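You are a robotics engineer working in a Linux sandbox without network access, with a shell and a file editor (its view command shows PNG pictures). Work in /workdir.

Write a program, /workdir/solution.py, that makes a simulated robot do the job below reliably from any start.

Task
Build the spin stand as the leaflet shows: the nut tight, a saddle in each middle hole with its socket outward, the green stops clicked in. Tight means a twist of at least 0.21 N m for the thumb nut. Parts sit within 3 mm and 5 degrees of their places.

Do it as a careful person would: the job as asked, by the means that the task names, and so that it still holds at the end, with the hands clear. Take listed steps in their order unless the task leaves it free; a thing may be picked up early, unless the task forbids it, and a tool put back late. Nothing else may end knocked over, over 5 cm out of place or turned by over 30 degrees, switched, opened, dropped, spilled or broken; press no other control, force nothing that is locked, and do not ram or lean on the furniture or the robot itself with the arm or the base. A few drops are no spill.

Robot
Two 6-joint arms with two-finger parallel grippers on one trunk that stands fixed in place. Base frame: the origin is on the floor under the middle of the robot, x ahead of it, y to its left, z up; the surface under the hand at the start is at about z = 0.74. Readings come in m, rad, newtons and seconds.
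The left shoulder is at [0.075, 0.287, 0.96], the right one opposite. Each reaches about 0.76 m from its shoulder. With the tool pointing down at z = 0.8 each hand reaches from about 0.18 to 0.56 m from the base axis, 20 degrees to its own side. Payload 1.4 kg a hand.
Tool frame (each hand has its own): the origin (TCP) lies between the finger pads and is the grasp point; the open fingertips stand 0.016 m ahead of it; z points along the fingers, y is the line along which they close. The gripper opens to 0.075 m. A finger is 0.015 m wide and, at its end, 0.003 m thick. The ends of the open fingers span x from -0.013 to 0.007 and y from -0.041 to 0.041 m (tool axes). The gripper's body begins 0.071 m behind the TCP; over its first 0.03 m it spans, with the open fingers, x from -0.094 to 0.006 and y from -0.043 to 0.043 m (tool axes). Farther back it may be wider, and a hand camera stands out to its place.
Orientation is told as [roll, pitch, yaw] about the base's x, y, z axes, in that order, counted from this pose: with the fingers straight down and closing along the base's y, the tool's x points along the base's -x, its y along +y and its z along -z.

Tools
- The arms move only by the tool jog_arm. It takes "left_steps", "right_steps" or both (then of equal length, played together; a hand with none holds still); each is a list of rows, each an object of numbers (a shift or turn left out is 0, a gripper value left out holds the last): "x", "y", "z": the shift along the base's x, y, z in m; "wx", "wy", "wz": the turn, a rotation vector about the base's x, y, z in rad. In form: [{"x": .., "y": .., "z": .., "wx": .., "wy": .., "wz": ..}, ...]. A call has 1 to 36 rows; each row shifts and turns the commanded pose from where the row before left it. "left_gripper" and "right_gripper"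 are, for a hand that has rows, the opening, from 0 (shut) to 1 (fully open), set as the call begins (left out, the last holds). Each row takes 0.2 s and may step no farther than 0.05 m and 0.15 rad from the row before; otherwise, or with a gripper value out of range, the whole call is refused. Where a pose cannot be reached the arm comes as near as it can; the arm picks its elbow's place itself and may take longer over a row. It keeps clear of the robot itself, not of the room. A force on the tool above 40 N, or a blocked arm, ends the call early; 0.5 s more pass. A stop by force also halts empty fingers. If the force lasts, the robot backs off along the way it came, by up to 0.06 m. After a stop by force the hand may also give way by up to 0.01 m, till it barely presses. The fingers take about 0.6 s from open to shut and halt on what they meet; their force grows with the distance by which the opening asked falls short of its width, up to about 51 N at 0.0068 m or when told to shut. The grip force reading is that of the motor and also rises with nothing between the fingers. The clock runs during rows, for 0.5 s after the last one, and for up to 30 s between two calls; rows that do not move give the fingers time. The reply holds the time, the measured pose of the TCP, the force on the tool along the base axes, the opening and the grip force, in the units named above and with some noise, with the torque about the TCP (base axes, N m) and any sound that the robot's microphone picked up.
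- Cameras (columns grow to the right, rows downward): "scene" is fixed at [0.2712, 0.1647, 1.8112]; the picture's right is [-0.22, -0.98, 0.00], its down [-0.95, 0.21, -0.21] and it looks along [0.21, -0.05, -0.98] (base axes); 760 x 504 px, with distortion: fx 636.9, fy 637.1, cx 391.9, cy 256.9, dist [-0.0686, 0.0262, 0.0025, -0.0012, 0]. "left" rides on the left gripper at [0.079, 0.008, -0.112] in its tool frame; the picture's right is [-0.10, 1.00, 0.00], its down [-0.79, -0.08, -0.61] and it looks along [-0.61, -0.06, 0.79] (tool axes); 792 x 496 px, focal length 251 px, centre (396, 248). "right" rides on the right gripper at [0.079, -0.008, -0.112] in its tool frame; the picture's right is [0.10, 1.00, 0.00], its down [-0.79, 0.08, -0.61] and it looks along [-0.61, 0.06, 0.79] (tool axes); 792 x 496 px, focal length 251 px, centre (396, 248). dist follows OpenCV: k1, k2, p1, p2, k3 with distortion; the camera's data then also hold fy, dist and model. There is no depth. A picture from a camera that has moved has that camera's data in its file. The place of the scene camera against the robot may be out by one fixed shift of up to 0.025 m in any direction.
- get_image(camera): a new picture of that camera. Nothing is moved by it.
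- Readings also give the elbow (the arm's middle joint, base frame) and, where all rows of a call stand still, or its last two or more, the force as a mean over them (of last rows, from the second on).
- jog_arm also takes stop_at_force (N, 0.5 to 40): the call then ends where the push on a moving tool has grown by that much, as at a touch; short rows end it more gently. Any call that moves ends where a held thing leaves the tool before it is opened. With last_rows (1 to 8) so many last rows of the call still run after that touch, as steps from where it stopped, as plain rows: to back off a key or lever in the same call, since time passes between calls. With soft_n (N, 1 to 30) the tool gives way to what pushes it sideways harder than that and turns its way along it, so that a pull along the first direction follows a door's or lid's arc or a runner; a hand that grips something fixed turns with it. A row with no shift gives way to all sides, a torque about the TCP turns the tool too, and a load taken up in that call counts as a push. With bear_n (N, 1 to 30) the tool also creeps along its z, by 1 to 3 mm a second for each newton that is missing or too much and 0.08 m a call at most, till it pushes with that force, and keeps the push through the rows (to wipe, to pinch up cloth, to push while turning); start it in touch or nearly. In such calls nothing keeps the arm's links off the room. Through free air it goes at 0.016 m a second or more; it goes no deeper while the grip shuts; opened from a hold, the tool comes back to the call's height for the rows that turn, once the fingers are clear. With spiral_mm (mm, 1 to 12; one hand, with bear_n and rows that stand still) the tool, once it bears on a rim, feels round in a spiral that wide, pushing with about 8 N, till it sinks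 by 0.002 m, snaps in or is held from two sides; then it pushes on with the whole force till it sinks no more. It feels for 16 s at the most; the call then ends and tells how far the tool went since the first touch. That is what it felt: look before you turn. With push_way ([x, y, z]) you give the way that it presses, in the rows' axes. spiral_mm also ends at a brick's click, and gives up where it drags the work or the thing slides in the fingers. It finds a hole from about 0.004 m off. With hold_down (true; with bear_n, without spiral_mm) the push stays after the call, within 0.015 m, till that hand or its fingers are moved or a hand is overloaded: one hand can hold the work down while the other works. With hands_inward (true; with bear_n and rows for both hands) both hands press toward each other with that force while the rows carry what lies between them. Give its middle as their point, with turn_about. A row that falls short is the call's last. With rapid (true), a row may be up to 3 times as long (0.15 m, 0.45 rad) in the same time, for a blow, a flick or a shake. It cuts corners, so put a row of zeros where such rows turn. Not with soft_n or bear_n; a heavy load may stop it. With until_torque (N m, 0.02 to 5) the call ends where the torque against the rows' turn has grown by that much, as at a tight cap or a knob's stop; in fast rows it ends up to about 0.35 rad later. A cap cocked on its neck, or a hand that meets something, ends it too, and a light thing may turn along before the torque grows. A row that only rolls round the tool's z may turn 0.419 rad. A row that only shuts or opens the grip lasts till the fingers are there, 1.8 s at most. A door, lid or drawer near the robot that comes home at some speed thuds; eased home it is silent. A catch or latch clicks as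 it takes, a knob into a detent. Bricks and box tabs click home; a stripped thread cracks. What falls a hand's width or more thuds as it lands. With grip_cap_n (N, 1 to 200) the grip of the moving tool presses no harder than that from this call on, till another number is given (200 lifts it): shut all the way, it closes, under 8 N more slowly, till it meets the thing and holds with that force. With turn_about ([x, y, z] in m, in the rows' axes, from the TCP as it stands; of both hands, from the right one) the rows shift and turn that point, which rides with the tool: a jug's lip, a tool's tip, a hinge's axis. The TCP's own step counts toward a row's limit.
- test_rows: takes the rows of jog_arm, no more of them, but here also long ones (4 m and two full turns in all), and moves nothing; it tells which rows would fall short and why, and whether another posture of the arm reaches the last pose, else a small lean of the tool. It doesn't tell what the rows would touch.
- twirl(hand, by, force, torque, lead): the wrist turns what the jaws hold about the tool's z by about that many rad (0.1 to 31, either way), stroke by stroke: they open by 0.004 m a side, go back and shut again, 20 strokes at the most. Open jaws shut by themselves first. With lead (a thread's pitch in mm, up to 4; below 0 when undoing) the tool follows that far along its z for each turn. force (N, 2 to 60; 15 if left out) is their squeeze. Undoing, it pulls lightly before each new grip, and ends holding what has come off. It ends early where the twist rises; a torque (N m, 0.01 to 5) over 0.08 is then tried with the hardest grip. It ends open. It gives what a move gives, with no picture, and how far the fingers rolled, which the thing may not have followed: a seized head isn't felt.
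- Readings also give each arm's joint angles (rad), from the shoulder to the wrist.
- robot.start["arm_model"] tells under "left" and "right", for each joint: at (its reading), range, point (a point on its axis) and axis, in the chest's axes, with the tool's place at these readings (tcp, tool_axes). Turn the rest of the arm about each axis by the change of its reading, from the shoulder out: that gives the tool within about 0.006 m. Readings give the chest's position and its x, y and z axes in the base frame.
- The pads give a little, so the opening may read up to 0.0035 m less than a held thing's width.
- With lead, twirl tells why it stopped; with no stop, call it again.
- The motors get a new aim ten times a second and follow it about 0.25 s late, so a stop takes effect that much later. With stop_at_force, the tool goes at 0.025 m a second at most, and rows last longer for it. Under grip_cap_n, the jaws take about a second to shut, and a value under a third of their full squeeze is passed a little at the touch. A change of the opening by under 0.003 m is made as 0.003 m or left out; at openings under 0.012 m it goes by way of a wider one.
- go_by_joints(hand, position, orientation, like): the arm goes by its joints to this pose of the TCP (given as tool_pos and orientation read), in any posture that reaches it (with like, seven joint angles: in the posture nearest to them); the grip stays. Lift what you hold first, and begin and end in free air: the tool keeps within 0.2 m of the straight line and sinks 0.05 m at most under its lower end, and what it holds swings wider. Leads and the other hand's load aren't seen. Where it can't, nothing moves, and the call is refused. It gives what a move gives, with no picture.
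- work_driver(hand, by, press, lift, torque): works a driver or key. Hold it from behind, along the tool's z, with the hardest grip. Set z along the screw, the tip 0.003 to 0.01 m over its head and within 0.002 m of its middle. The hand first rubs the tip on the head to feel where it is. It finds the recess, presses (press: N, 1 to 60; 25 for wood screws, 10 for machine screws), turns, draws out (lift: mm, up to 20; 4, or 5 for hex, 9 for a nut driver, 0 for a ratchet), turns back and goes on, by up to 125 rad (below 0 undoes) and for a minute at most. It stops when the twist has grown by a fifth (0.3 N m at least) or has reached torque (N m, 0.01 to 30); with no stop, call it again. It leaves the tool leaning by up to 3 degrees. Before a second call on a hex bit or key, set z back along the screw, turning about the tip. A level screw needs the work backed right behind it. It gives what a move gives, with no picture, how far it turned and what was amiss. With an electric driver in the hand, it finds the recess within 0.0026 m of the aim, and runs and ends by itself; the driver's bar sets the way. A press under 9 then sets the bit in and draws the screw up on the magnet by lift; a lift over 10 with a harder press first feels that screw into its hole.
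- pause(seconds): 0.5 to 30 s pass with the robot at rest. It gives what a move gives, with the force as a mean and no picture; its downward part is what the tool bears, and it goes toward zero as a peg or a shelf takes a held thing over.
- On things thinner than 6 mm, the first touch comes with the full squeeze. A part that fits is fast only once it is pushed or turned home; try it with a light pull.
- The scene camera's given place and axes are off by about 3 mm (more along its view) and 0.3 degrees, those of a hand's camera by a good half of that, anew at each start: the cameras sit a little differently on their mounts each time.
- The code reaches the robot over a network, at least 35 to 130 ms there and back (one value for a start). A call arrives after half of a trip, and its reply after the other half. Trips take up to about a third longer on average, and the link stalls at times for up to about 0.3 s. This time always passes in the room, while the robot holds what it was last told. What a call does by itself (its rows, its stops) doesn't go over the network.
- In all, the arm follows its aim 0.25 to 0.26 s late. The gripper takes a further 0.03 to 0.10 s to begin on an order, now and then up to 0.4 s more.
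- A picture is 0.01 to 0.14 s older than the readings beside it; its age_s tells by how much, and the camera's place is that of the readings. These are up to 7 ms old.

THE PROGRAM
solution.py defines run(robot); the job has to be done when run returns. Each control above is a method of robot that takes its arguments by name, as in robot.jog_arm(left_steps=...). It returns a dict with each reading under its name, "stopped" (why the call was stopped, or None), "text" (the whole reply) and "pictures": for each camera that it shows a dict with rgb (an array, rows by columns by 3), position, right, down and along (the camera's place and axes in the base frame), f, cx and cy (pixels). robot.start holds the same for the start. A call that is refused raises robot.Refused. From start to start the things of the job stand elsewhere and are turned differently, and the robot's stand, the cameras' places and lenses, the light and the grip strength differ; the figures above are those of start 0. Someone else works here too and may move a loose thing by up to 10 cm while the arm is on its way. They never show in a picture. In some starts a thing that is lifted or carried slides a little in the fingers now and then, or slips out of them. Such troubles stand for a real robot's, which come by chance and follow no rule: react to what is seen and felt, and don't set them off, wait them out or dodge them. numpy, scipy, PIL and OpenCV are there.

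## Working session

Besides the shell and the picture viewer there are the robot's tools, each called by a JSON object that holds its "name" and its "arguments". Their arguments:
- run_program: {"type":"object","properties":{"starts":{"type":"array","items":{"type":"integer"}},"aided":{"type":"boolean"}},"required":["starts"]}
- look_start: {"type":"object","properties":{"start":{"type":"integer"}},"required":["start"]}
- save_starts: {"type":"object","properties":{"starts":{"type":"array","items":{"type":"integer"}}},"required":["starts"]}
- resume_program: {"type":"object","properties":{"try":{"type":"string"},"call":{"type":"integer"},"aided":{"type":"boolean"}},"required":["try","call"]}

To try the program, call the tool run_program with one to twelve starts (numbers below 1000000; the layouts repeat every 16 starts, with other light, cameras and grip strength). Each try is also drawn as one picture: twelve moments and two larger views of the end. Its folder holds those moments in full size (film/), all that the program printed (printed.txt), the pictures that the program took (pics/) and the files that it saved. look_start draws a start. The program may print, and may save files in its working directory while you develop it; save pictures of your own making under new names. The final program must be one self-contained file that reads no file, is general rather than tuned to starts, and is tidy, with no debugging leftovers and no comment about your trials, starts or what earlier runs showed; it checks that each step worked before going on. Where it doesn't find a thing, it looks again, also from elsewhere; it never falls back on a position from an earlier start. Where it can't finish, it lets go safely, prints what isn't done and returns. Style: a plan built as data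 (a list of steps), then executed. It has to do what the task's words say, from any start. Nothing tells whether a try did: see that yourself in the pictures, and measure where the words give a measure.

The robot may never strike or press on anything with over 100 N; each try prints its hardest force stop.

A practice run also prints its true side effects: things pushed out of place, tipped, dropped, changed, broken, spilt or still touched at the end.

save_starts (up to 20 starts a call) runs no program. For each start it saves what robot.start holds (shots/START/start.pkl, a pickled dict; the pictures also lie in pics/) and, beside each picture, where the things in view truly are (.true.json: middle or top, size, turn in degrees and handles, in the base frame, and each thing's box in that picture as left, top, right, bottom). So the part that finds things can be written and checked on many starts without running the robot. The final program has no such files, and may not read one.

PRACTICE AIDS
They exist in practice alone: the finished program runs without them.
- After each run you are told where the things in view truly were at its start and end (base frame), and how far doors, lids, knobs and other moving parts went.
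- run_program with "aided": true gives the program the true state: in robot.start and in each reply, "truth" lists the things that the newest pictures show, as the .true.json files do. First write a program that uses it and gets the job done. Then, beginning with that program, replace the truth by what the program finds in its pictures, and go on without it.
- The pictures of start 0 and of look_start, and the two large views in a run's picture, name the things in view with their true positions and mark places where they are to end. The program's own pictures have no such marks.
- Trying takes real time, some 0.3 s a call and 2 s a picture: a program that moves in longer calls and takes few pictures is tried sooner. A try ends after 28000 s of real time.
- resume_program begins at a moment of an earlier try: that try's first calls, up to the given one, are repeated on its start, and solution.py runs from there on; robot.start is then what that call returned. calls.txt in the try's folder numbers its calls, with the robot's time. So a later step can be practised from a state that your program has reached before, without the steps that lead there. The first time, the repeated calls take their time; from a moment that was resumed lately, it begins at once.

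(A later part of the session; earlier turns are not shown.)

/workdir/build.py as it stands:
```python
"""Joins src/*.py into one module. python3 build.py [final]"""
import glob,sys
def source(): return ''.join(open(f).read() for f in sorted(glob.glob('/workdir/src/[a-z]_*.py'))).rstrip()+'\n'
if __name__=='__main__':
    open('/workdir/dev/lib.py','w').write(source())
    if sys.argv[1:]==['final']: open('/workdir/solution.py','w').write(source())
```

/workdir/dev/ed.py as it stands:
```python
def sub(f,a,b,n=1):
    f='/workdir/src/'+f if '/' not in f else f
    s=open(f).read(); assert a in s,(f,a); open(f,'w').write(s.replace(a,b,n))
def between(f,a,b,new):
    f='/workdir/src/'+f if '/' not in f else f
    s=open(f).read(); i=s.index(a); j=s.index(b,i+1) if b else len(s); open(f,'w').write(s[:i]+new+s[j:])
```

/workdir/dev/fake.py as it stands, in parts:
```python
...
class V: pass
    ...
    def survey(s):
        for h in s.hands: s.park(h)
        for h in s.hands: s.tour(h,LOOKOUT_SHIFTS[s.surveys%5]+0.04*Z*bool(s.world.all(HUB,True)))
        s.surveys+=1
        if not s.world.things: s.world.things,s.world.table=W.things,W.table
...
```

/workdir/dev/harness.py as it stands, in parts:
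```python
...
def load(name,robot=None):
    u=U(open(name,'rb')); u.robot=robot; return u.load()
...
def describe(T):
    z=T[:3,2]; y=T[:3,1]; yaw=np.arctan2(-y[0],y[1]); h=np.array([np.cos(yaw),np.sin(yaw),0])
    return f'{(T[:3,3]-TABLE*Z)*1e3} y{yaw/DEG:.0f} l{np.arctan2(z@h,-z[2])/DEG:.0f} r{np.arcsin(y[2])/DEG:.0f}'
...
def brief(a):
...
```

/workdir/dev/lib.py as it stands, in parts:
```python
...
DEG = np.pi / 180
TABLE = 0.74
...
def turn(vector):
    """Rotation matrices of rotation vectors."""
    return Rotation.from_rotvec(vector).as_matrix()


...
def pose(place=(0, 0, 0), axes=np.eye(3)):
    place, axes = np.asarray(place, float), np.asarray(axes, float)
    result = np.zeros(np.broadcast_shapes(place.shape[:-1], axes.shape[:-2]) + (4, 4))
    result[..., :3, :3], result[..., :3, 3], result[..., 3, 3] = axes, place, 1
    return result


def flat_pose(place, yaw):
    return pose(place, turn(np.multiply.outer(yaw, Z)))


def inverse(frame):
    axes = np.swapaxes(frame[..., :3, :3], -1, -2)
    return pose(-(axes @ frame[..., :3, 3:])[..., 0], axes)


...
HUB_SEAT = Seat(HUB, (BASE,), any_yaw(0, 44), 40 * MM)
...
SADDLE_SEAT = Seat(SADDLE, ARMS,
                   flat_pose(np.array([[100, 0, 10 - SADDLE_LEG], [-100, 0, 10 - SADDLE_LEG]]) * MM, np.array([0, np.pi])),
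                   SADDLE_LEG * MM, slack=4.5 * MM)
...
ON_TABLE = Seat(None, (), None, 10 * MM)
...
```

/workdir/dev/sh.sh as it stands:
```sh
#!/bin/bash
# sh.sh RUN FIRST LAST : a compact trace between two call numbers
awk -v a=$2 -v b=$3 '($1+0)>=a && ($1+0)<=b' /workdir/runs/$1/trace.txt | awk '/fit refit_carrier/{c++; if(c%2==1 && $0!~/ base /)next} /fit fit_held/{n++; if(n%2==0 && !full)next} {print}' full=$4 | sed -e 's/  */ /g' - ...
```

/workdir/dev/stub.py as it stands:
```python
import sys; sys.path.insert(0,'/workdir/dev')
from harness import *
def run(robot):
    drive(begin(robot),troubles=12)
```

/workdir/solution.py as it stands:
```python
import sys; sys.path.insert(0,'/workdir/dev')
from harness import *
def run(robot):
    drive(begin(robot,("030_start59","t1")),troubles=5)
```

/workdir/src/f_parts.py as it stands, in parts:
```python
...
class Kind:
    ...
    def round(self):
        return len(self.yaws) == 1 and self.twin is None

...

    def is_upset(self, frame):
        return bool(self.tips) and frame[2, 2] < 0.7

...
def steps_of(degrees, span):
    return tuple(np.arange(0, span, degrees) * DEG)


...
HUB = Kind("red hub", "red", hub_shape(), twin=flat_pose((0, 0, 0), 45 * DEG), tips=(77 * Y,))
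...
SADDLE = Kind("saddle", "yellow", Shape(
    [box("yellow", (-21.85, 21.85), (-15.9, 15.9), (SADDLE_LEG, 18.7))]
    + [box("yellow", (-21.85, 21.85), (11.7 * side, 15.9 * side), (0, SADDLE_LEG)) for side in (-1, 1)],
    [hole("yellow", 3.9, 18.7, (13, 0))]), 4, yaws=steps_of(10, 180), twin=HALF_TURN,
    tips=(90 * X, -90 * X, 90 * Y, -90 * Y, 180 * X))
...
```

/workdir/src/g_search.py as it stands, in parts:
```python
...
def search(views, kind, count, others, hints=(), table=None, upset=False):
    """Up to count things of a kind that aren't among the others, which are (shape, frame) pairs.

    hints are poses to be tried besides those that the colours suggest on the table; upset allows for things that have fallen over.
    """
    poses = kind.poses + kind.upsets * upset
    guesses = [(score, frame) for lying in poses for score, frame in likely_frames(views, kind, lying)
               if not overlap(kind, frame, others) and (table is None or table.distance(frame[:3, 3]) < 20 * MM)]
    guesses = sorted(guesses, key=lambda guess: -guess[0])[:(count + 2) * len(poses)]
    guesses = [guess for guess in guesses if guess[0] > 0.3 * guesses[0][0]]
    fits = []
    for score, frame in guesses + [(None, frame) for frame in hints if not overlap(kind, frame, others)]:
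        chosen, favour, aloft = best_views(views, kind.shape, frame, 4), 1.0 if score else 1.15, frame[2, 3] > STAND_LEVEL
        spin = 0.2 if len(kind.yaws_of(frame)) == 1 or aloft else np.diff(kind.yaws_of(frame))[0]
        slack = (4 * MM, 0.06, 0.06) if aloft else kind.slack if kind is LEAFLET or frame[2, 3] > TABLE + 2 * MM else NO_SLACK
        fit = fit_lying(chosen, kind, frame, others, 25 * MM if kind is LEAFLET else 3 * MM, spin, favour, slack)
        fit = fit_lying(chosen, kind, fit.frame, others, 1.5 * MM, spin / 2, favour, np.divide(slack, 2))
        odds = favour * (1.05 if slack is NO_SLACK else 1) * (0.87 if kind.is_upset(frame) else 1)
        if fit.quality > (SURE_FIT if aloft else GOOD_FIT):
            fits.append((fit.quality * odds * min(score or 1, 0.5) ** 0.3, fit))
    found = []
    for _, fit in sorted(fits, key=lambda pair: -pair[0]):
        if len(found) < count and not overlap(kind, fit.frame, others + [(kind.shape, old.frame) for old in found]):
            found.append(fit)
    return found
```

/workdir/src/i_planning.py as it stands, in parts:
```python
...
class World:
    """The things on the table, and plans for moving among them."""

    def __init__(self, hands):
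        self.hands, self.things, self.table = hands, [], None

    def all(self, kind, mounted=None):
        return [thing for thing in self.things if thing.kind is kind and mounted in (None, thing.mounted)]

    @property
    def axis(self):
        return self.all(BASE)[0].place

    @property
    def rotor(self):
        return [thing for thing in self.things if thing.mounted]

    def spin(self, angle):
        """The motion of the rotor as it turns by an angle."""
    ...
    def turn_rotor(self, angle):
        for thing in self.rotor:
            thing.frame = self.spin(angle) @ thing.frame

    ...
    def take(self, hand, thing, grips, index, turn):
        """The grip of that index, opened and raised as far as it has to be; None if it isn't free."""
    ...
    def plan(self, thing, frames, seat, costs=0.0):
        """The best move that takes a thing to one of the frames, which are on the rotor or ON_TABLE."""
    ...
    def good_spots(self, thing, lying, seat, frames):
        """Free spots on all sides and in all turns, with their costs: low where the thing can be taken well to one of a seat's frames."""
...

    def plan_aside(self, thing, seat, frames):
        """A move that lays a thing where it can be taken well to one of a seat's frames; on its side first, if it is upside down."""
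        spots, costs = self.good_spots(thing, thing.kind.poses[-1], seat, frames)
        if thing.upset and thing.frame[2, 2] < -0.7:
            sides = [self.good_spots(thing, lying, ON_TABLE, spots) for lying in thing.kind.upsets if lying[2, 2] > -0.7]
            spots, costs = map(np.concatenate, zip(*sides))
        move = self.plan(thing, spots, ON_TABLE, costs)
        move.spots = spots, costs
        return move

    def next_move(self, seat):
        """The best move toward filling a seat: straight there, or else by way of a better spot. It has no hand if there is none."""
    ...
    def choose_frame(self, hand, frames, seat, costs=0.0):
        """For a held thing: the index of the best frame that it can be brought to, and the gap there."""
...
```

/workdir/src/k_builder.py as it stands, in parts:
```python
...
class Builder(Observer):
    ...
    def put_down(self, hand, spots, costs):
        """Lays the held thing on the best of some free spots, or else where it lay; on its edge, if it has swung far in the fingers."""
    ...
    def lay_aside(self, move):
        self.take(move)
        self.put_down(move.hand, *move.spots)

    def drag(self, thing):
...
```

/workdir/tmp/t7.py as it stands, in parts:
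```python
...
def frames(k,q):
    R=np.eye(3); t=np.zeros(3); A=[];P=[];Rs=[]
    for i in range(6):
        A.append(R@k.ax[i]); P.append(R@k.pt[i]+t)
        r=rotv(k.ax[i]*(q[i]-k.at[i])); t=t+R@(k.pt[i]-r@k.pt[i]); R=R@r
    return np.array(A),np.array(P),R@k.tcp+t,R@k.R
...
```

View /workdir/tmp/o.png

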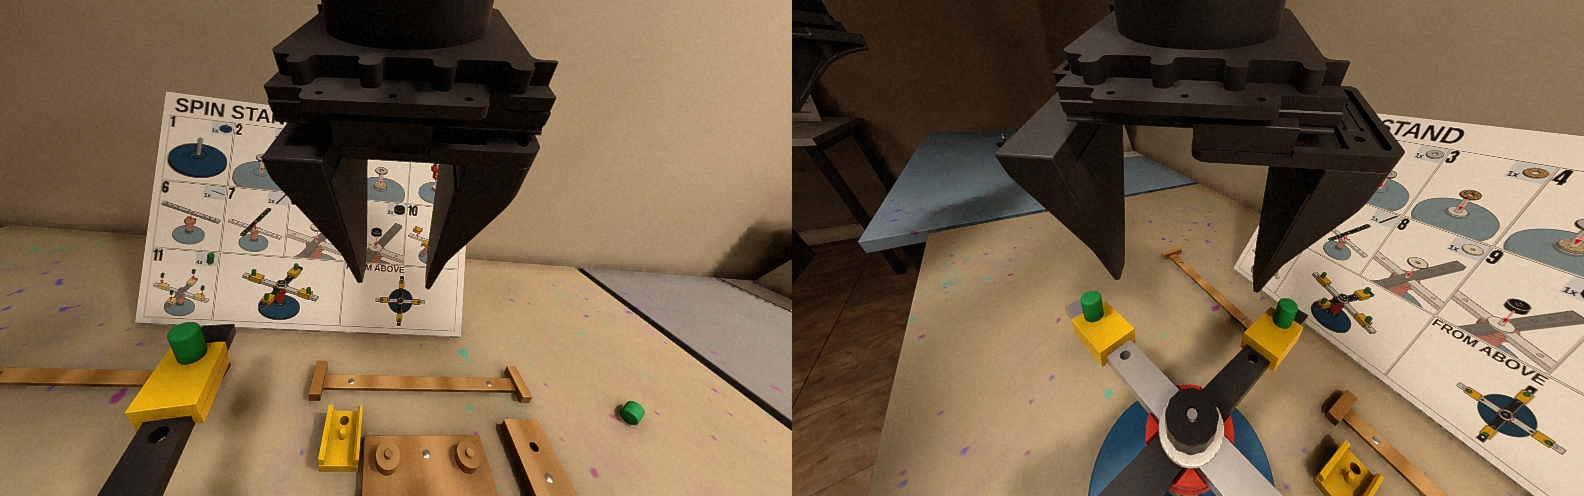

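```bash
cd /workdir; python3 - <<'E'
import sys; sys.path.insert(0,'dev')
from ed import *
between('src/f_parts.py','''    @property
    def upsets(self):''','''    def is_upset''','''    def tipped(self, tip):
        """The pose in which it touches the table, turned by so many degrees."""
        axes = turn(tip * DEG)
        return pose(-np.r_[axes[:2] @ self.shape.middle, (self.shape.corners @ axes[2]).min()], axes)

''')
sub('src/g_search.py','poses = kind.poses + kind.upsets * upset','poses = kind.poses + tuple(map(kind.tipped, kind.tips)) * upset')
between('src/i_planning.py','''    def plan_aside(self''','''        move = self.plan(thing, spots, ON_TABLE, costs)''','''    def plan_aside(self, thing, seat, frames):
        """A move that lays a thing where it can be taken well to one of a seat's frames.

        One that has fallen over is let go at a slant from which it falls on: onto a side if it is upside down, else onto its foot.
        """
        spots, costs = self.good_spots(thing, thing.kind.poses[-1], seat, frames)
        if thing.upset:
            slant = 100 if thing.frame[2, 2] < -0.7 else 15 if thing.kind is SADDLE else 5
            ways = [self.good_spots(thing, thing.kind.tipped(slant * axis), ON_TABLE, spots) for axis in (X, -X, Y, -Y)]
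            spots, costs = map(np.concatenate, zip(*ways))
''')
sub('src/k_builder.py','''        self.take(move)
        self.put_down(move.hand, *move.spots)
''','''        upset = move.thing.upset
        self.take(move)
        self.put_down(move.hand, *move.spots)
        if upset:
            self.survey()
''')
E
grep -n "upsets" src/*.py dev/fake.py tmp/a.py; sed -n '/def tipped/,/def yaws_of/p' src/f_parts.py; python3 build.py; cat > tmp/b.py <<'E'
import sys; sys.path.insert(0,'/workdir/dev')
from harness import *
B=load(f'/workdir/runs/034_start59/state_t1.pkl'); W=B.world
s=W.all(SADDLE,False)[0]
def step(s,seat):
    t=time.time(); m=W.next_move(seat); print(brief(s),brief(m),bool(m.spots),round(time.time()-t))
    if m.hand and m.spots:
        if m.turn: W.turn_rotor(m.turn)
        h=m.hand; h.load,h.held,h.width=s,m.held,m.width
        i,gap=W.choose_frame(h,m.spots[0],ON_TABLE,m.spots[1]); h.load=None; F=m.spots[0][i]; print('  ->',describe(F@inverse(m.held)),F[2,:3].round(2),gap); return F
F=step(s,SADDLE_SEAT)
tip=max(SADDLE.tips,key=lambda t:SADDLE.tipped(t)[2,:3]@F[2,:3]); L=SADDLE.tipped(tip)
s.frame=max((flat_pose(np.r_[F[:2,3],TABLE],a)@L for a in steps_of(2,360)),key=lambda G:(G*F)[:3,:3].sum())
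step(s,SADDLE_SEAT)
B=load(f'/workdir/runs/030_start59/state_m3.pkl'); W=B.world; h=W.all(HUB)[0]
for yaw in (0,2,4):
    h.frame=flat_pose(np.r_[0.4,0.3,TABLE],yaw)@HUB.tipped(HUB.tips[0]); step(h,HUB_SEAT)
E
python3 tmp/b.py
```

```text
tmp/a.py:10:t=W.all(SADDLE,False)[0]; t.frame=pose((.592,-.134,TABLE))@flat_pose((0,0,0),0.4)@SADDLE.upsets[-1]
tmp/a.py:19:    t.frame=flat_pose((.42,.25,TABLE),yaw)@HUB.upsets[0]; t0=time.time(); m=W.next_move(HUB_SEAT); print(round(time.time()-t0),brief(m),m.spots is not None)
    def tipped(self, tip):
        """The pose in which it touches the table, turned by so many degrees."""
        axes = turn(tip * DEG)
        return pose(-np.r_[axes[:2] @ self.shape.middle, (self.shape.corners @ axes[2]).min()], axes)

    def is_upset(self, frame):
        return bool(self.tips) and frame[2, 2] < 0.7

    def yaws_of(self, frame):
saddle@[ 576 -131   19]U[ 0  0 -1] [right saddle@[ 576 -131   19]U[ 0  0 -1] [ 575.5 -136.7   14.8] y89 l44 r-0 open58 turn0 c9.0] True 2
  -> [ 390.0 -424.3   24.0] y-90 l-36 r-0 [ 0.0  1.0 -0.2] 0.0
saddle@[ 390 -439   16]U[0 1 0] [right saddle@[ 390 -439   16]U[0 1 0] [ 390.0 -415.7   22.5] y-90 l52 r0 open58 turn0 c3.0] True 2
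  -> [ 416.5 -473.4   27.7] y90 l-39 r-15 [0.3 0.0 1.0] 0.0
red hub@[362 300  17]U[-1  0  0] [left red hub@[362 300  17]U[-1  0  0] [415.6 300.0  36.1] y-0 l-28 r-0 open70 turn0 c2.7] True 2
  -> [417.5 394.3  57.9] y-60 l44 r-0 [-0.1  0.0  1.0] 0.0
red hub@[416 266  17]U[-1  0  0] [left red hub@[416 266  17]U[-1  0  0] [394.3 312.6  37.1] y-65 l28 r0 open70 turn0 c0.7] True 2
  -> [423.2 384.5  56.5] y-60 l-44 r0 [-0.1  0.0  1.0] 0.0
red hub@[425 328  17]U[-1  0  0] [left red hub@[425 328  17]U[-1  0  0] [391.0 289.6  37.1] y49 l28 r0 open70 turn0 c0.7] True 2
  -> [423.2 384.5  56.5] y-60 l-44 r0 [-0.1  0.0  1.0] 0.0
```

```bash
cd /workdir; cp dev/stub.py solution.py; cp -r src src_035; python3 build.py; python3 dev/fake.py 3 | tail -2; du -sh runs; df -h . | tail -1
```

```text
3 calls 614 rows 3540 cpu 80 File "/workdir/dev/lib.py", line 2102, in refit_lying |     fit = fit_lying([view], thing.kind, thing.frame, others, shift, 0.06, 1.08) |   File "/workdir/dev/lib.py", line 1150, in fit_lying |     worths = [fit.quality * np.sqrt(fit.points) * (1 - 0.35 * (kind is PEG and pin_on_top(views, fit.frame, others))) for fit in fits] |                                                                                ~~~~~~~~~~^^^^^^^^^^^^^^^^^^^^^^^^^^ |   File "/workdir/dev/lib.py", line 1137, in pin_on_top |     pixel = view.pixels(top) |             ^^^^^^^^^^^ | AttributeError: 'V' object has no attribute 'pixels' |  | Trouble with the green stops: 'V' object has no attribute 'pixels' | File "/workdir/dev/lib.py", line 2102, in refit_lying |     fit = fit_lying([view], thing.kind, thing.frame, others, shift, 0.06, 1.08) |   File "/workdir/dev/lib.py", line 1150, in fit_lying |     worths = [fi
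4.9G	runs
/dev/vda        252G  6.9G   75G   9% /
```

{"name": "run_program", "arguments": {"starts": [64,65,66,68,69,70,71,74,75,77]}}

```text
start 64: the program ran to its end; ended at 1534 s after 827 calls; force stops 0; side effects: none; picture: runs/035_start64/film.png
truly, at the start (base frame, m): bearing ring middle [0.483, -0.065, 0.76], turned -90.0 degrees; ball cage middle [0.553, -0.065, 0.761], turned -90.0 degrees; bearing ring middle [0.483, -0.135, 0.76], turned -90.0 degrees; red hub middle [0.494, 0.33, 0.778], turned 166.0 degrees; silver arm middle [0.649, 0.304, 0.755], turned 96.0 degrees; black arm middle [0.628, -0.108, 0.757], turned -90.0 degrees; clamp disc middle [0.553, -0.135, 0.76], turned -90.0 degrees; yellow saddle middle [0.328, -0.048, 0.749], turned 163.0 degrees; yellow saddle middle [0.336, 0.277, 0.749], turned 12.0 degrees; yellow saddle middle [0.372, 0.18, 0.749], turned 16.0 degrees; yellow saddle middle [0.44, 0.465, 0.749], turned 5.0 degrees; thumb nut middle [0.365, -0.165, 0.746], turned 49.0 degrees; green stop peg middle [0.581, 0.179, 0.748], turned 82.0 degrees; green stop peg middle [0.4, -0.078, 0.748], turned 47.0 degrees; green stop peg middle [0.446, -0.287, 0.748], turned 71.0 degrees; green stop peg middle [0.531, -0.278, 0.748], turned 154.0 degrees
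truly, at the end (base frame, m): bearing ring middle [0.459, 0.06, 0.772], turned -81.0 degrees; ball cage middle [0.458, 0.06, 0.777], turned 59.0 degrees; bearing ring middle [0.458, 0.06, 0.782], turned 133.0 degrees; red hub middle [0.458, 0.06, 0.822], turned -83.0 degrees; silver arm middle [0.459, 0.06, 0.839], turned 8.0 degrees; black arm middle [0.458, 0.06, 0.839], turned -82.0 degrees; clamp disc middle [0.459, 0.06, 0.846], turned -167.0 degrees; yellow saddle middle [0.471, -0.039, 0.844], turned -83.0 degrees; yellow saddle middle [0.557, 0.074, 0.844], turned 9.0 degrees; yellow saddle middle [0.444, 0.158, 0.844], turned 98.0 degrees; yellow saddle middle [0.36, 0.046, 0.844], turned -172.0 degrees; thumb nut middle [0.458, 0.06, 0.854], turned -106.0 degrees; green stop peg middle [0.57, 0.076, 0.861], turned 103.0 degrees; green stop peg middle [0.347, 0.044, 0.861], turned -58.0 degrees; green stop peg middle [0.473, -0.052, 0.861], turned -45.0 degrees; green stop peg middle [0.442, 0.171, 0.861], turned 92.0 degrees
Trouble with the clamp disc: the clamp disc can't be set down as it is held
Trouble with the green stops: the green stop can't be set down as it is held
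The spin stand is built.

start 65: the program ran to its end; ended at 1517 s after 807 calls; force stops 0; side effects: none; picture: runs/035_start65/film.png
truly, at the start (base frame, m): bearing ring middle [0.483, 0.035, 0.76], turned -90.0 degrees; ball cage middle [0.555, 0.034, 0.761], turned -86.0 degrees; bearing ring middle [0.483, -0.035, 0.76], turned -90.0 degrees; red hub middle [0.321, 0.284, 0.778], turned 135.0 degrees; silver arm middle [0.637, 0.365, 0.757], turned -90.0 degrees; black arm middle [0.628, -0.008, 0.757], turned -90.0 degrees; clamp disc middle [0.553, -0.035, 0.76], turned -90.0 degrees; yellow saddle middle [0.294, 0.036, 0.749], turned 91.0 degrees; yellow saddle middle [0.43, 0.373, 0.749], turned 142.0 degrees; yellow saddle middle [0.549, 0.305, 0.749], turned 47.0 degrees; yellow saddle middle [0.51, 0.496, 0.749], turned -141.0 degrees; thumb nut middle [0.524, -0.188, 0.746], turned -4.0 degrees; green stop peg middle [0.342, 0.155, 0.748], turned -28.0 degrees; green stop peg middle [0.31, -0.103, 0.748], turned -66.0 degrees; green stop peg middle [0.665, -0.006, 0.748], turned -152.0 degrees; green stop peg middle [0.664, -0.203, 0.748], turned 101.0 degrees
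truly, at the end (base frame, m): red hub middle [0.458, 0.16, 0.822], turned -117.0 degrees; silver arm middle [0.458, 0.16, 0.839], turned 65.0 degrees; black arm middle [0.458, 0.16, 0.839], turned -25.0 degrees; clamp disc middle [0.458, 0.159, 0.846], turned 46.0 degrees; yellow saddle middle [0.548, 0.117, 0.844], turned -26.0 degrees; yellow saddle middle [0.499, 0.25, 0.844], turned 65.0 degrees; yellow saddle middle [0.368, 0.202, 0.844], turned 155.0 degrees; yellow saddle middle [0.415, 0.069, 0.844], turned -115.0 degrees; thumb nut middle [0.458, 0.16, 0.854], turned 177.0 degrees; green stop peg middle [0.356, 0.208, 0.861], turned -84.0 degrees; green stop peg middle [0.41, 0.057, 0.861], turned -122.0 degrees; green stop peg middle [0.505, 0.262, 0.861], turned 111.0 degrees; green stop peg middle [0.559, 0.112, 0.861], turned -120.0 degrees
Trouble with the saddles: the saddle is not where it was
Trouble with the saddles: the saddle can't be set down as it is held
The spin stand is built.

start 66: the program ran to its end; ended at 1310 s after 736 calls; force stops 0; side effects: none; picture: runs/035_start66/film.png
truly, at the start (base frame, m): bearing ring middle [0.483, 0.035, 0.76], turned -90.0 degrees; ball cage middle [0.553, 0.035, 0.761], turned -90.0 degrees; bearing ring middle [0.483, -0.035, 0.76], turned -90.0 degrees; red hub middle [0.304, 0.329, 0.778], turned -20.0 degrees; silver arm middle [0.628, 0.328, 0.757], turned -90.0 degrees; black arm middle [0.645, -0.126, 0.752], turned -95.0 degrees; clamp disc middle [0.553, -0.035, 0.76], turned -90.0 degrees; yellow saddle middle [0.425, 0.324, 0.749], turned -164.0 degrees; yellow saddle middle [0.433, 0.478, 0.749], turned 20.0 degrees; yellow saddle middle [0.552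, 0.308, 0.749], turned 168.0 degrees; yellow saddle middle [0.497, 0.4, 0.749], turned 2.0 degrees; thumb nut middle [0.339, -0.022, 0.746], turned -66.0 degrees; green stop peg middle [0.582, 0.149, 0.748], turned 30.0 degrees; green stop peg middle [0.413, -0.032, 0.748], turned -178.0 degrees; green stop peg middle [0.573, 0.096, 0.748], turned -61.0 degrees; green stop peg middle [0.404, 0.007, 0.748], turned 178.0 degrees
truly, at the end (base frame, m): red hub middle [0.458, 0.16, 0.822], turned 4.0 degrees; silver arm middle [0.458, 0.16, 0.839], turned -86.0 degrees; black arm middle [0.458, 0.16, 0.839], turned -174.0 degrees; clamp disc middle [0.458, 0.16, 0.846], turned -68.0 degrees; yellow saddle middle [0.359, 0.15, 0.844], turned -174.0 degrees; yellow saddle middle [0.466, 0.06, 0.844], turned -85.0 degrees; yellow saddle middle [0.451, 0.259, 0.844], turned 94.0 degrees; yellow saddle middle [0.557, 0.17, 0.844], turned 6.0 degrees; thumb nut middle [0.458, 0.16, 0.854], turned -51.0 degrees; green stop peg middle [0.57, 0.171, 0.861], turned 52.0 degrees; green stop peg middle [0.346, 0.149, 0.861], turned -169.0 degrees; green stop peg middle [0.45, 0.272, 0.861], turned -90.0 degrees; green stop peg middle [0.467, 0.047, 0.861], turned -133.0 degrees
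The spin stand is built.

start 68: the program ran to its end; ended at 2165 s after 1023 calls; force stops 0; side effects: cs arm1 is still touched; picture: runs/035_start68/film.png
truly, at the start (base frame, m): bearing ring middle [0.483, -0.015, 0.76], turned -90.0 degrees; ball cage middle [0.553, -0.015, 0.761], turned -90.0 degrees; bearing ring middle [0.483, -0.085, 0.76], turned -90.0 degrees; red hub middle [0.479, 0.251, 0.778], turned -94.0 degrees; silver arm middle [0.628, 0.278, 0.757], turned -90.0 degrees; black arm middle [0.628, -0.058, 0.757], turned -90.0 degrees; clamp disc middle [0.553, -0.085, 0.76], turned -90.0 degrees; yellow saddle middle [0.315, 0.223, 0.749], turned -30.0 degrees; yellow saddle middle [0.418, 0.369, 0.749], turned -106.0 degrees; yellow saddle middle [0.541, 0.329, 0.749], turned 167.0 degrees; yellow saddle middle [0.556, 0.416, 0.749], turned -176.0 degrees; thumb nut middle [0.353, -0.075, 0.746], turned 98.0 degrees; green stop peg middle [0.293, 0.11, 0.748], turned -46.0 degrees; green stop peg middle [0.42, -0.044, 0.748], turned 171.0 degrees; green stop peg middle [0.412, -0.222, 0.748], turned -94.0 degrees; green stop peg middle [0.549, -0.258, 0.748], turned 88.0 degrees
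truly, at the end (base frame, m): bearing ring middle [0.458, 0.109, 0.772], turned 128.0 degrees; ball cage middle [0.458, 0.109, 0.777], turned -101.0 degrees; bearing ring middle [0.458, 0.109, 0.782], turned 155.0 degrees; red hub middle [0.458, 0.109, 0.822], turned -59.0 degrees; silver arm middle [0.458, 0.11, 0.839], turned 122.0 degrees; black arm middle [0.458, 0.11, 0.844], turned -147.0 degrees; clamp disc middle [0.458, 0.11, 0.851], turned -70.0 degrees; yellow saddle middle [0.315, 0.223, 0.749], turned -30.0 degrees; yellow saddle middle [0.418, 0.369, 0.749], turned -106.0 degrees; yellow saddle middle [0.541, 0.329, 0.749], turned 167.0 degrees; yellow saddle middle [0.556, 0.416, 0.749], turned -176.0 degrees; thumb nut middle [0.458, 0.109, 0.859], turned 175.0 degrees; green stop peg middle [0.293, 0.11, 0.748], turned -46.0 degrees; green stop peg middle [0.327, -0.186, 0.748], turned -10.0 degrees; green stop peg middle [0.412, -0.222, 0.748], turned -94.0 degrees; green stop peg middle [0.549, -0.258, 0.748], turned 88.0 degrees
Trouble with the red hub: the red hub is not where it was
Trouble with the black arm: the left arm fell short: stopped in row 6 (left hand): the held thing left the tool; the commanded pose is now the measured one
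Trouble with the black arm: the black arm is not where it was
Trouble with the black arm: the fingers missed the black arm
Trouble with the black arm: the right hand has come down on something
Trouble with the black arm: the right hand has come down on something
Trouble with the black arm: no good grip on the black arm
Trouble with the black arm: the black arm doesn't sit right
Trouble with the clamp disc: the clamp disc doesn't sit right
Trouble with tightening the thumb nut: the thumb nut doesn't sit right
Trouble with tightening the thumb nut: the thumb nut doesn't sit right
stop at trouble the thumb nut doesn't sit right

start 69: the program ran to its end; ended at 1685 s after 882 calls; force stops 0; side effects: none; picture: runs/035_start69/film.png
truly, at the start (base frame, m): bearing ring middle [0.533, -0.015, 0.76], turned -90.0 degrees; ball cage middle [0.601, -0.013, 0.761], turned -86.0 degrees; bearing ring middle [0.533, -0.085, 0.76], turned -90.0 degrees; red hub middle [0.382, 0.311, 0.778], turned -5.0 degrees; silver arm middle [0.678, 0.278, 0.757], turned -90.0 degrees; black arm middle [0.711, -0.069, 0.745], turned -91.0 degrees; clamp disc middle [0.603, -0.085, 0.76], turned -90.0 degrees; yellow saddle middle [0.481, 0.238, 0.749], turned -9.0 degrees; yellow saddle middle [0.575, 0.374, 0.749], turned 24.0 degrees; yellow saddle middle [0.593, 0.225, 0.749], turned 153.0 degrees; yellow saddle middle [0.534, 0.467, 0.749], turned -106.0 degrees; thumb nut middle [0.378, -0.019, 0.746], turned 64.0 degrees; green stop peg middle [0.444, -0.04, 0.748], turned 127.0 degrees; green stop peg middle [0.43, -0.244, 0.748], turned 61.0 degrees; green stop peg middle [0.554, -0.215, 0.748], turned 151.0 degrees; green stop peg middle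 [0.395, -0.077, 0.748], turned -6.0 degrees
truly, at the end (base frame, m): bearing ring middle [0.509, 0.109, 0.772], turned 144.0 degrees; ball cage middle [0.509, 0.11, 0.777], turned -78.0 degrees; bearing ring middle [0.508, 0.109, 0.782], turned 114.0 degrees; red hub middle [0.508, 0.109, 0.822], turned -11.0 degrees; silver arm middle [0.508, 0.11, 0.839], turned 169.0 degrees; black arm middle [0.508, 0.11, 0.839], turned 80.0 degrees; clamp disc middle [0.509, 0.11, 0.846], turned -94.0 degrees; yellow saddle middle [0.491, 0.011, 0.844], turned -100.0 degrees; yellow saddle middle [0.526, 0.208, 0.844], turned 80.0 degrees; yellow saddle middle [0.41, 0.128, 0.844], turned 169.0 degrees; yellow saddle middle [0.606, 0.091, 0.844], turned -10.0 degrees; thumb nut middle [0.508, 0.109, 0.854], turned 139.0 degrees; green stop peg middle [0.397, 0.131, 0.861], turned -87.0 degrees; green stop peg middle [0.618, 0.089, 0.861], turned -148.0 degrees; green stop peg middle [0.528, 0.221, 0.861], turned 107.0 degrees; green stop peg middle [0.489, -0.001, 0.861], turned -71.0 degrees
Trouble with the black arm: a finger came down on something at the black arm
Trouble with the green stops: the silver arm is not where it was
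The spin stand is built.

start 70: the program ran to its end; ended at 1481 s after 798 calls; force stops 0; side effects: none; picture: runs/035_start70/film.png
truly, at the start (base frame, m): bearing ring middle [0.483, -0.015, 0.76], turned -90.0 degrees; ball cage middle [0.553, -0.015, 0.761], turned -90.0 degrees; bearing ring middle [0.483, -0.085, 0.76], turned -90.0 degrees; red hub middle [0.33, 0.291, 0.778], turned 169.0 degrees; silver arm middle [0.628, 0.278, 0.757], turned -90.0 degrees; black arm middle [0.628, -0.058, 0.757], turned -90.0 degrees; clamp disc middle [0.553, -0.085, 0.76], turned -90.0 degrees; yellow saddle middle [0.315, 0.119, 0.749], turned 172.0 degrees; yellow saddle middle [0.471, 0.28, 0.749], turned 96.0 degrees; yellow saddle middle [0.494, 0.356, 0.749], turned 178.0 degrees; yellow saddle middle [0.519, 0.439, 0.749], turned 26.0 degrees; thumb nut middle [0.358, -0.032, 0.746], turned 116.0 degrees; green stop peg middle [0.412, -0.043, 0.748], turned 167.0 degrees; green stop peg middle [0.526, -0.221, 0.748], turned -59.0 degrees; green stop peg middle [0.342, -0.228, 0.748], turned -177.0 degrees; green stop peg middle [0.674, -0.003, 0.748], turned 5.0 degrees
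truly, at the end (base frame, m): red hub middle [0.458, 0.11, 0.822], turned -85.0 degrees; silver arm middle [0.457, 0.11, 0.839], turned 6.0 degrees; black arm middle [0.458, 0.11, 0.839], turned -84.0 degrees; clamp disc middle [0.458, 0.11, 0.846], turned 96.0 degrees; yellow saddle middle [0.358, 0.1, 0.844], turned -175.0 degrees; yellow saddle middle [0.447, 0.209, 0.844], turned 96.0 degrees; yellow saddle middle [0.557, 0.119, 0.844], turned 5.0 degrees; yellow saddle middle [0.469, 0.01, 0.844], turned -84.0 degrees; thumb nut middle [0.458, 0.11, 0.854], turned 84.0 degrees; green stop peg middle [0.445, 0.221, 0.861], turned 54.0 degrees; green stop peg middle [0.345, 0.099, 0.861], turned 110.0 degrees; green stop peg middle [0.47, -0.003, 0.861], turned -169.0 degrees; green stop peg middle [0.57, 0.121, 0.861], turned 138.0 degrees
Trouble with the saddles: the right arm fell short: out of reach
The spin stand is built.

start 71: the program ran to its end; ended at 1715 s after 900 calls; force stops 1, the hardest at 40 N; side effects: none; picture: runs/035_start71/film.png
truly, at the start (base frame, m): bearing ring middle [0.483, -0.065, 0.76], turned -90.0 degrees; ball cage middle [0.553, -0.065, 0.761], turned -90.0 degrees; bearing ring middle [0.483, -0.135, 0.76], turned -90.0 degrees; red hub middle [0.371, 0.29, 0.778], turned 175.0 degrees; silver arm middle [0.671, 0.259, 0.745], turned 95.0 degrees; black arm middle [0.628, -0.108, 0.757], turned -90.0 degrees; clamp disc middle [0.553, -0.135, 0.76], turned -90.0 degrees; yellow saddle middle [0.328, -0.046, 0.749], turned 91.0 degrees; yellow saddle middle [0.472, 0.313, 0.749], turned 172.0 degrees; yellow saddle middle [0.513, 0.251, 0.749], turned 163.0 degrees; yellow saddle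 middle [0.395, 0.433, 0.749], turned 22.0 degrees; thumb nut middle [0.405, -0.06, 0.746], turned 92.0 degrees; green stop peg middle [0.523, -0.256, 0.748], turned 156.0 degrees; green stop peg middle [0.381, -0.256, 0.748], turned -180.0 degrees; green stop peg middle [0.387, -0.145, 0.748], turned 29.0 degrees; green stop peg middle [0.581, 0.052, 0.748], turned -96.0 degrees
truly, at the end (base frame, m): red hub middle [0.458, 0.06, 0.822], turned 115.0 degrees; silver arm middle [0.458, 0.061, 0.839], turned -64.0 degrees; black arm middle [0.457, 0.06, 0.839], turned -154.0 degrees; clamp disc middle [0.458, 0.061, 0.846], turned 34.0 degrees; yellow saddle middle [0.414, 0.15, 0.844], turned 117.0 degrees; yellow saddle middle [0.547, 0.104, 0.844], turned 26.0 degrees; yellow saddle middle [0.502, -0.03, 0.844], turned -63.0 degrees; yellow saddle middle [0.367, 0.017, 0.844], turned -154.0 degrees; thumb nut middle [0.458, 0.06, 0.854], turned 121.0 degrees; green stop peg middle [0.508, -0.041, 0.861], turned 156.0 degrees; green stop peg middle [0.408, 0.162, 0.861], turned 60.0 degrees; green stop peg middle [0.559, 0.109, 0.861], turned 20.0 degrees; green stop peg middle [0.356, 0.012, 0.862], turned -171.0 degrees
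Trouble with the silver arm: the fingers missed the silver arm
Trouble with the silver arm: the silver arm is not where it was
Trouble with the green stops: the right arm fell short: stopped in row 1 (right hand): the force on the tool passed its limit at 40 N (the readings are from after the stop); the commanded pose is now the measured one
Trouble with the green stops: the green stop is not where it was
The spin stand is built.

start 74: the program ran to its end; ended at 1276 s after 656 calls; force stops 0; side effects: none; picture: runs/035_start74/film.png
truly, at the start (base frame, m): bearing ring middle [0.483, -0.065, 0.76], turned -90.0 degrees; ball cage middle [0.553, -0.065, 0.761], turned -90.0 degrees; bearing ring middle [0.483, -0.135, 0.76], turned -90.0 degrees; red hub middle [0.318, 0.208, 0.778], turned -134.0 degrees; silver arm middle [0.659, 0.262, 0.753], turned -80.0 degrees; black arm middle [0.622, -0.248, 0.756], turned 85.0 degrees; clamp disc middle [0.553, -0.135, 0.76], turned -90.0 degrees; yellow saddle middle [0.508, 0.213, 0.749], turned -135.0 degrees; yellow saddle middle [0.421, 0.235, 0.749], turned 113.0 degrees; yellow saddle middle [0.555, 0.312, 0.749], turned 7.0 degrees; yellow saddle middle [0.557, 0.453, 0.749], turned 62.0 degrees; thumb nut middle [0.421, -0.061, 0.746], turned -175.0 degrees; green stop peg middle [0.403, -0.117, 0.748], turned -13.0 degrees; green stop peg middle [0.344, -0.213, 0.748], turned -60.0 degrees; green stop peg middle [0.422, -0.303, 0.748], turned -27.0 degrees; green stop peg middle [0.354, -0.084, 0.748], turned 36.0 degrees
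truly, at the end (base frame, m): bearing ring middle [0.458, 0.06, 0.772], turned 136.0 degrees; ball cage middle [0.458, 0.059, 0.777], turned -73.0 degrees; bearing ring middle [0.458, 0.06, 0.782], turned -138.0 degrees; red hub middle [0.458, 0.06, 0.822], turned -163.0 degrees; silver arm middle [0.457, 0.06, 0.839], turned -161.0 degrees; black arm middle [0.458, 0.06, 0.839], turned 108.0 degrees; clamp disc middle [0.457, 0.06, 0.846], turned 143.0 degrees; yellow saddle middle [0.427, 0.154, 0.844], turned 109.0 degrees; yellow saddle middle [0.363, 0.028, 0.844], turned -161.0 degrees; yellow saddle middle [0.551, 0.092, 0.844], turned 18.0 degrees; yellow saddle middle [0.489, -0.036, 0.844], turned -72.0 degrees; thumb nut middle [0.458, 0.06, 0.854], turned -61.0 degrees; green stop peg middle [0.564, 0.096, 0.861], turned 81.0 degrees; green stop peg middle [0.351, 0.024, 0.861], turned -89.0 degrees; green stop peg middle [0.493, -0.048, 0.861], turned -70.0 degrees; green stop peg middle [0.423, 0.166, 0.861], turned -108.0 degrees
The spin stand is built.

start 75: the program ran to its end; ended at 1299 s after 696 calls; force stops 0; side effects: none; picture: runs/035_start75/film.png
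truly, at the start (base frame, m): bearing ring middle [0.483, -0.165, 0.76], turned -90.0 degrees; ball cage middle [0.553, -0.165, 0.761], turned -90.0 degrees; bearing ring middle [0.483, -0.235, 0.76], turned -90.0 degrees; red hub middle [0.432, 0.327, 0.778], turned 113.0 degrees; silver arm middle [0.622, 0.156, 0.757], turned 95.0 degrees; black arm middle [0.628, -0.208, 0.757], turned -90.0 degrees; clamp disc middle [0.553, -0.235, 0.76], turned -90.0 degrees; yellow saddle middle [0.33, 0.071, 0.749], turned -88.0 degrees; yellow saddle middle [0.438, 0.232, 0.749], turned -50.0 degrees; yellow saddle middle [0.484, 0.108, 0.749], turned 61.0 degrees; yellow saddle middle [0.518, 0.242, 0.749], turned 13.0 degrees; thumb nut middle [0.423, 0.097, 0.746], turned -69.0 degrees; green stop peg middle [0.395, -0.221, 0.748], turned -10.0 degrees; green stop peg middle [0.399, -0.149, 0.748], turned -77.0 degrees; green stop peg middle [0.569, -0.095, 0.748], turned 105.0 degrees; green stop peg middle [0.485, -0.409, 0.748], turned 57.0 degrees
truly, at the end (base frame, m): bearing ring middle [0.458, -0.04, 0.782], turned 151.0 degrees; ball cage middle [0.458, -0.041, 0.777], turned -67.0 degrees; bearing ring middle [0.458, -0.041, 0.772], turned -60.0 degrees; red hub middle [0.458, -0.04, 0.822], turned -174.0 degrees; silver arm middle [0.459, -0.04, 0.839], turned 7.0 degrees; black arm middle [0.458, -0.041, 0.839], turned -83.0 degrees; clamp disc middle [0.458, -0.041, 0.846], turned -34.0 degrees; yellow saddle middle [0.471, -0.141, 0.844], turned -83.0 degrees; yellow saddle middle [0.36, -0.052, 0.844], turned -173.0 degrees; yellow saddle middle [0.557, -0.028, 0.844], turned 7.0 degrees; yellow saddle middle [0.445, 0.058, 0.844], turned 96.0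 degrees; thumb nut middle [0.458, -0.04, 0.854], turned 76.0 degrees; green stop peg middle [0.57, -0.026, 0.861], turned -56.0 degrees; green stop peg middle [0.444, 0.071, 0.861], turned -168.0 degrees; green stop peg middle [0.473, -0.154, 0.861], turned -123.0 degrees; green stop peg middle [0.347, -0.054, 0.861], turned 153.0 degrees
The spin stand is built.

start 77: the program ran to its end; ended at 2214 s after 1088 calls; force stops 0; side effects: none; picture: runs/035_start77/film.png
truly, at the start (base frame, m): bearing ring middle [0.483, 0.035, 0.76], turned -90.0 degrees; ball cage middle [0.553, 0.035, 0.761], turned -90.0 degrees; bearing ring middle [0.483, -0.035, 0.76], turned -90.0 degrees; red hub middle [0.313, 0.225, 0.778], turned 133.0 degrees; silver arm middle [0.68, 0.268, 0.745], turned -88.0 degrees; black arm middle [0.628, -0.008, 0.757], turned -90.0 degrees; clamp disc middle [0.553, -0.035, 0.76], turned -90.0 degrees; yellow saddle middle [0.41, 0.356, 0.749], turned -75.0 degrees; yellow saddle middle [0.35, 0.436, 0.749], turned 106.0 degrees; yellow saddle middle [0.579, 0.236, 0.749], turned 176.0 degrees; yellow saddle middle [0.525, 0.523, 0.749], turned -3.0 degrees; thumb nut middle [0.295, 0.071, 0.746], turned 97.0 degrees; green stop peg middle [0.344, 0.045, 0.748], turned -43.0 degrees; green stop peg middle [0.564, 0.087, 0.748], turned -179.0 degrees; green stop peg middle [0.687, 0.007, 0.748], turned 113.0 degrees; green stop peg middle [0.408, -0.175, 0.748], turned 134.0 degrees
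truly, at the end (base frame, m): red hub middle [0.459, 0.16, 0.822], turned 167.0 degrees; silver arm middle [0.458, 0.16, 0.839], turned -103.0 degrees; black arm middle [0.458, 0.16, 0.839], turned -12.0 degrees; clamp disc middle [0.458, 0.16, 0.846], turned -46.0 degrees; yellow saddle middle [0.48, 0.257, 0.844], turned 78.0 degrees; yellow saddle middle [0.36, 0.181, 0.844], turned 168.0 degrees; yellow saddle middle [0.555, 0.141, 0.844], turned -12.0 degrees; yellow saddle middle [0.435, 0.062, 0.844], turned -103.0 degrees; thumb nut middle [0.458, 0.16, 0.854], turned 64.0 degrees; green stop peg middle [0.568, 0.138, 0.861], turned 23.0 degrees; green stop peg middle [0.347, 0.183, 0.861], turned -74.0 degrees; green stop peg middle [0.432, 0.05, 0.861], turned -10.0 degrees; green stop peg middle [0.483, 0.269, 0.861], turned 22.0 degrees
Trouble with the silver arm: the silver arm is not where it was
Trouble with the silver arm: the silver arm is not where it was
Trouble with the silver arm: the silver arm is not where it was
Trouble with the silver arm: the silver arm is not where it was
The spin stand is built.
```

```bash
cd /workdir; for r in runs/035_*; do echo -n "${r##*start}: "; grep -E "TROUBLE|SURPRISE|ERROR" $r/trace.txt | sed -e 's/  */ /g' -e 's/TROUBLE the/T/' -e 's/SURPRISE the/S/' | cut -c1-52 | uniq | tr '\n' '|'; echo; done
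```

```text
64:  274 T clamp disc can't be set down as it is held| 310 S clamp disc lies otherwise| 732 T green stop can't be set down as it is held|
65:  221 S black arm lies otherwise| 379 T saddle is not where it was| 544 S left hand doesn't get to its goal| 544 T saddle can't be set down as it is held|
66: 
68:  146 T red hub is not where it was| 269 T left arm fell short: stopped in row 6 (left h| 305 S black arm lies otherwise| 313 S black arm lies otherwise| 335 T black arm is not where it was| 371 T fingers missed the black arm| 399 S black arm lies otherwise| 404 T right hand has come down on something| 433 S black arm lies otherwise| 439 S black arm lies otherwise| 441 S black arm lies otherwise| 446 T right hand has come down on something| 482 S black arm lies otherwise| 484 S black arm lies otherwise| 486 S black arm lies otherwise| 488 S black arm lies otherwise| 494 S black arm lies otherwise| 496 S black arm lies otherwise| 500 S black arm lies otherwise| 579 TROUBLE no good grip on the black arm| 626 S black arm lies otherwise| 653 T black arm doesn't sit right| 735 T clamp disc doesn't sit right| 912 T thumb nut doesn't sit right| 967 T thumb nut doesn't sit right|1023 T thumb nut doesn't sit right|
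69:  111 S bearing ring has missed its place| 182 S silver arm lies otherwise| 205 S silver arm lies otherwise| 283 TROUBLE a finger came down on something at the | 738 T silver arm is not where it was|
70:  527 T right arm fell short: out of reach| 608 S green stop has missed its place|
71:  173 T fingers missed the silver arm| 214 T silver arm is not where it was| 611 T right arm fell short: stopped in row 1 (right| 687 S green stop lies otherwise| 742 S green stop lies otherwise| 752 S green stop lies otherwise| 820 T green stop is not where it was|
74:  539 S green stop has slid in the fingers|
75:  239 S black arm lies otherwise|
77:  193 S silver arm lies otherwise| 202 T silver arm is not where it was| 251 T silver arm is not where it was| 294 T silver arm is not where it was| 345 T silver arm is not where it was| 512 S black arm has missed its place| 527 S black arm has missed its place| 988 S green stop lies otherwise| 990 S green stop lies otherwise|1007 S green stop lies otherwise|
```

```bash
cd /workdir; dev/sh.sh 035_start71 585 690 | grep -vE "^ *[0-9]+ (lk|sink|travel|search (bea|ball|red|sil|bla|cla|thu|sad|lea|base)|tour|go |-> \.|fit review)" | cut -c1-160 | head -90
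```

```text
 585 glide l rows6 trail[0.0 0.4 0.1] F[-1.5 2.7 1.6] open45.4
 586 take.set_opening l rows1 trail[0.1 0.1 -0.2] F[0.7 -0.6 3.3] open31.2
 586 find_grip left [1.0 0.0 -719.5] y-180 l0 r0
 587 H saddle q0.85 n150 d[0.2 0.2 0.1]mm [-0.0 0.0 -0.9]deg
 587 -> [0.6 -0.0 -719.5] y180 l0 r-0
 588 glide l rows4 trail[0.2 -0.2 -6.4] F[-0.3 -1.0 -4.0] open31.2
 588 -> left
 588 set_down left saddle silver arm@[459 63 94] [-100.0 0.0 -739.5] y180 l180 r0 0 0
 589 align left . [0.6 -0.0 20.5] 3
 590 H saddle q0.86 n135 d[-0.6 -0.0 1.0]mm [-0.2 0.0 0.1]deg
 590 C silver arm q0.52 n150 d[0.5 0.2 0.0]mm [0.0 0.0 -0.0]deg
 592 H saddle q0.88 n135 d[-0.6 -0.1 0.9]mm [-0.3 0.1 -0.1]deg
 592 C silver arm q0.66 n133 d[-0.0 0.2 0.1]mm [-0.0 0.0 0.0]deg
 594 H saddle q0.88 n136 d[-0.4 -0.1 0.8]mm [-0.3 -0.1 0.1]deg
 594 C silver arm q0.65 n133 d[0.2 0.2 0.1]mm [-0.0 0.0 0.0]deg
 596 H saddle q0.87 n134 d[-0.3 -0.0 0.7]mm [0.1 -0.2 0.1]deg
 596 C silver arm q0.66 n136 d[0.1 0.1 0.0]mm [-0.0 0.0 -0.0]deg
 596 -> [359.7 69.7 128.9] y-4 l-0 r0
 596 slip_on left [359.7 69.7 128.9] y-4 l-0 r0 saddle silver arm@[459 63 94] [-100.0 0.0 -739.5] y180 l180 r0 0
 597 glide l rows7 trail[-1.2 -0.2 2.6] F[-0.3 0.1 4.8] open31.2
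 598 glide l rows5 trail[-2.5 0.0 1.7] F[-0.4 -0.1 4.1] open31.2
 599 H saddle q0.90 n129 d[-0.2 -0.1 0.8]mm [-0.2 -0.4 -0.0]deg
 599 C silver arm q0.65 n139 d[-1.1 0.0 -0.0]mm [-0.0 -0.1 0.0]deg
 599 -> True
 599 let_go left 0.007
 600 let_go.set_opening l rows1 trail[-0.9 -0.5 -0.1] F[-4.0 3.2 0.5] open39.1
 601 glide l rows5 trail[0.5 -2.1 -4.1] F[0.7 -0.1 -2.1] open39.1
 601 check_seated left saddle@[359 70 94] 0.0045 silver arm@[459 63 94]
 602 C silver arm q0.67 n139 d[0.2 0.0 0.1]mm [0.0 0.0 0.0]deg
 602 offset_of . saddle@[359 70 94] .
 602 fit fit_mounted saddle q0.91 n142 d[-1.1 0.5 1.9]mm [-0.1 -0.8 -0.3]deg
 602 fit fit_mounted saddle q0.88 n142 d[-1.8 0.6 -3.8]mm [-0.1 -0.4 -0.3]deg
 602 -> [-1.1 0.1 1.9]mm [-0.1 -0.8 -0.1]deg
 602 === state m12 at call 602 cpu 136
 602 === step 13 the green stops
 602 mount green stop
 602 fetch green stop
 602 take [right green stop@[400 -136 8] [376.1 -149.9 15.5] y29 l44 r0 open30 turn0 c1.6]
 602 reach [right green stop@[400 -136 8] [376.1 -149.9 15.5] y29 l44 r0 open30 turn0 c1.6]
 604 align right . [1.0 0.0 9.5] 2
 605 L green stop q0.75 n61 d[0.3 0.3 -0.0]mm [-0.0 0.0 0.2]deg
 605 L green stop q0.49 n82 d[0.4 0.2 0.0]mm [-0.0 0.0 0.1]deg
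 607 L green stop q0.87 n57 d[0.2 -0.1 0.0]mm [-0.0 0.0 -0.5]deg
 607 L green stop q0.55 n87 d[0.0 0.2 0.0]mm [-0.0 0.0 -0.5]deg
 609 L green stop q0.85 n56 d[-0.1 0.1 -0.0]mm [-0.0 0.0 0.2]deg
 609 L green stop q0.56 n85 d[-0.0 0.0 -0.0]mm [0.0 -0.0 0.2]deg
 609 -> [376.5 -149.8 34.2] y29 l44 r-0
 610 glide r rows8 trail[-1.6 -0.8 0.7] F[-9.6 -4.9 20.7] open30.2
 611 take.set_opening r rows1 trail[0.0 0.0 0.0] F[-9.9 -4.9 21.0] open24.2 stopped=stopped in row 1 (right hand): the force on the tool passed its li
 611 TROUBLE the right arm fell short: stopped in row 1 (right hand): the force on the tool passed its limit at 40 N (the readings are from after the 
 611 === state t3 at call 611 cpu 137
 611 === step 0 freeing the hands
 611 free_hands
 612 free_hands.set_opening r rows1 trail[-1.1 1.9 0.0] F[-2.1 -0.3 3.1] open31.2
 613 glide r rows6 trail[0.5 -0.7 -0.8] F[-0.8 0.7 -4.6] open31.2
 614 === step 1 looking over the table
 614 survey
 637 review_stand .
 637 offset_of . saddle@[557 56 94] .
 637 -> [0.8 -0.1 1.4]mm [-0.1 -0.6 -0.5]deg
 637 offset_of . saddle@[464 163 94] .
 637 -> [0.1 0.9 0.9]mm [-0.4 -0.3 -0.3]deg
 637 offset_of . saddle@[451 -37 94] .
 637 -> [-0.0 -0.5 1.2]mm [0.8 -0.1 -0.2]deg
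 637 offset_of . saddle@[358 70 94] .
 637 -> [0.1 -0.0 1.4]mm [0.0 -0.3 -0.0]deg
 637 search green stop 4 green stop@[365 -255 8] q0.76 green stop@[402 -137 8] q0.73 green stop@[581 41 7] q0.73 green stop@[510 -249 8] q0.66
 637 === state survey3 at call 637 cpu 149
 637 === step 2 making room for the rotor
 637 make_room
 637 === step 3 the lower bearing ring
 637 === step 4 the ball cage
 637 === step 5 the upper bearing ring
 637 === step 6 the red hub
 637 === step 7 the silver arm
 637 === step 8 the black arm
 637 === step 9 the clamp disc
 637 === step 10 the thumb nut
 637 === step 11 tightening the thumb nut
 637 tighten
 637 === step 12 the saddles
 637 === step 13 the green stops
 637 mount green stop
 637 fetch green stop
 637 take [left green stop@[402 -137 8] [376.7 -149.3 16.6] y30 l44 r-10 open30 turn0 c2.0]
 637 reach [left green stop@[402 -137 8] [376.7 -149.3 16.6] y30 l44 r-10 open30 turn0 c2.0]
 638 align left . [1.0 0.0 9.5] 2
 639 L green stop q0.76 n63 d[0.2 0.0 -0.0]mm [-0.0 0.0 -0.5]deg
 639 L green stop q0.54 n85 d[0.1 0.3 -0.0]mm [-0.0 0.0 -0.4]deg
 641 L green stop q0.91 n61 d[0.1 -0.0 0.0]mm [-0.0 0.0 -0.5]deg
```

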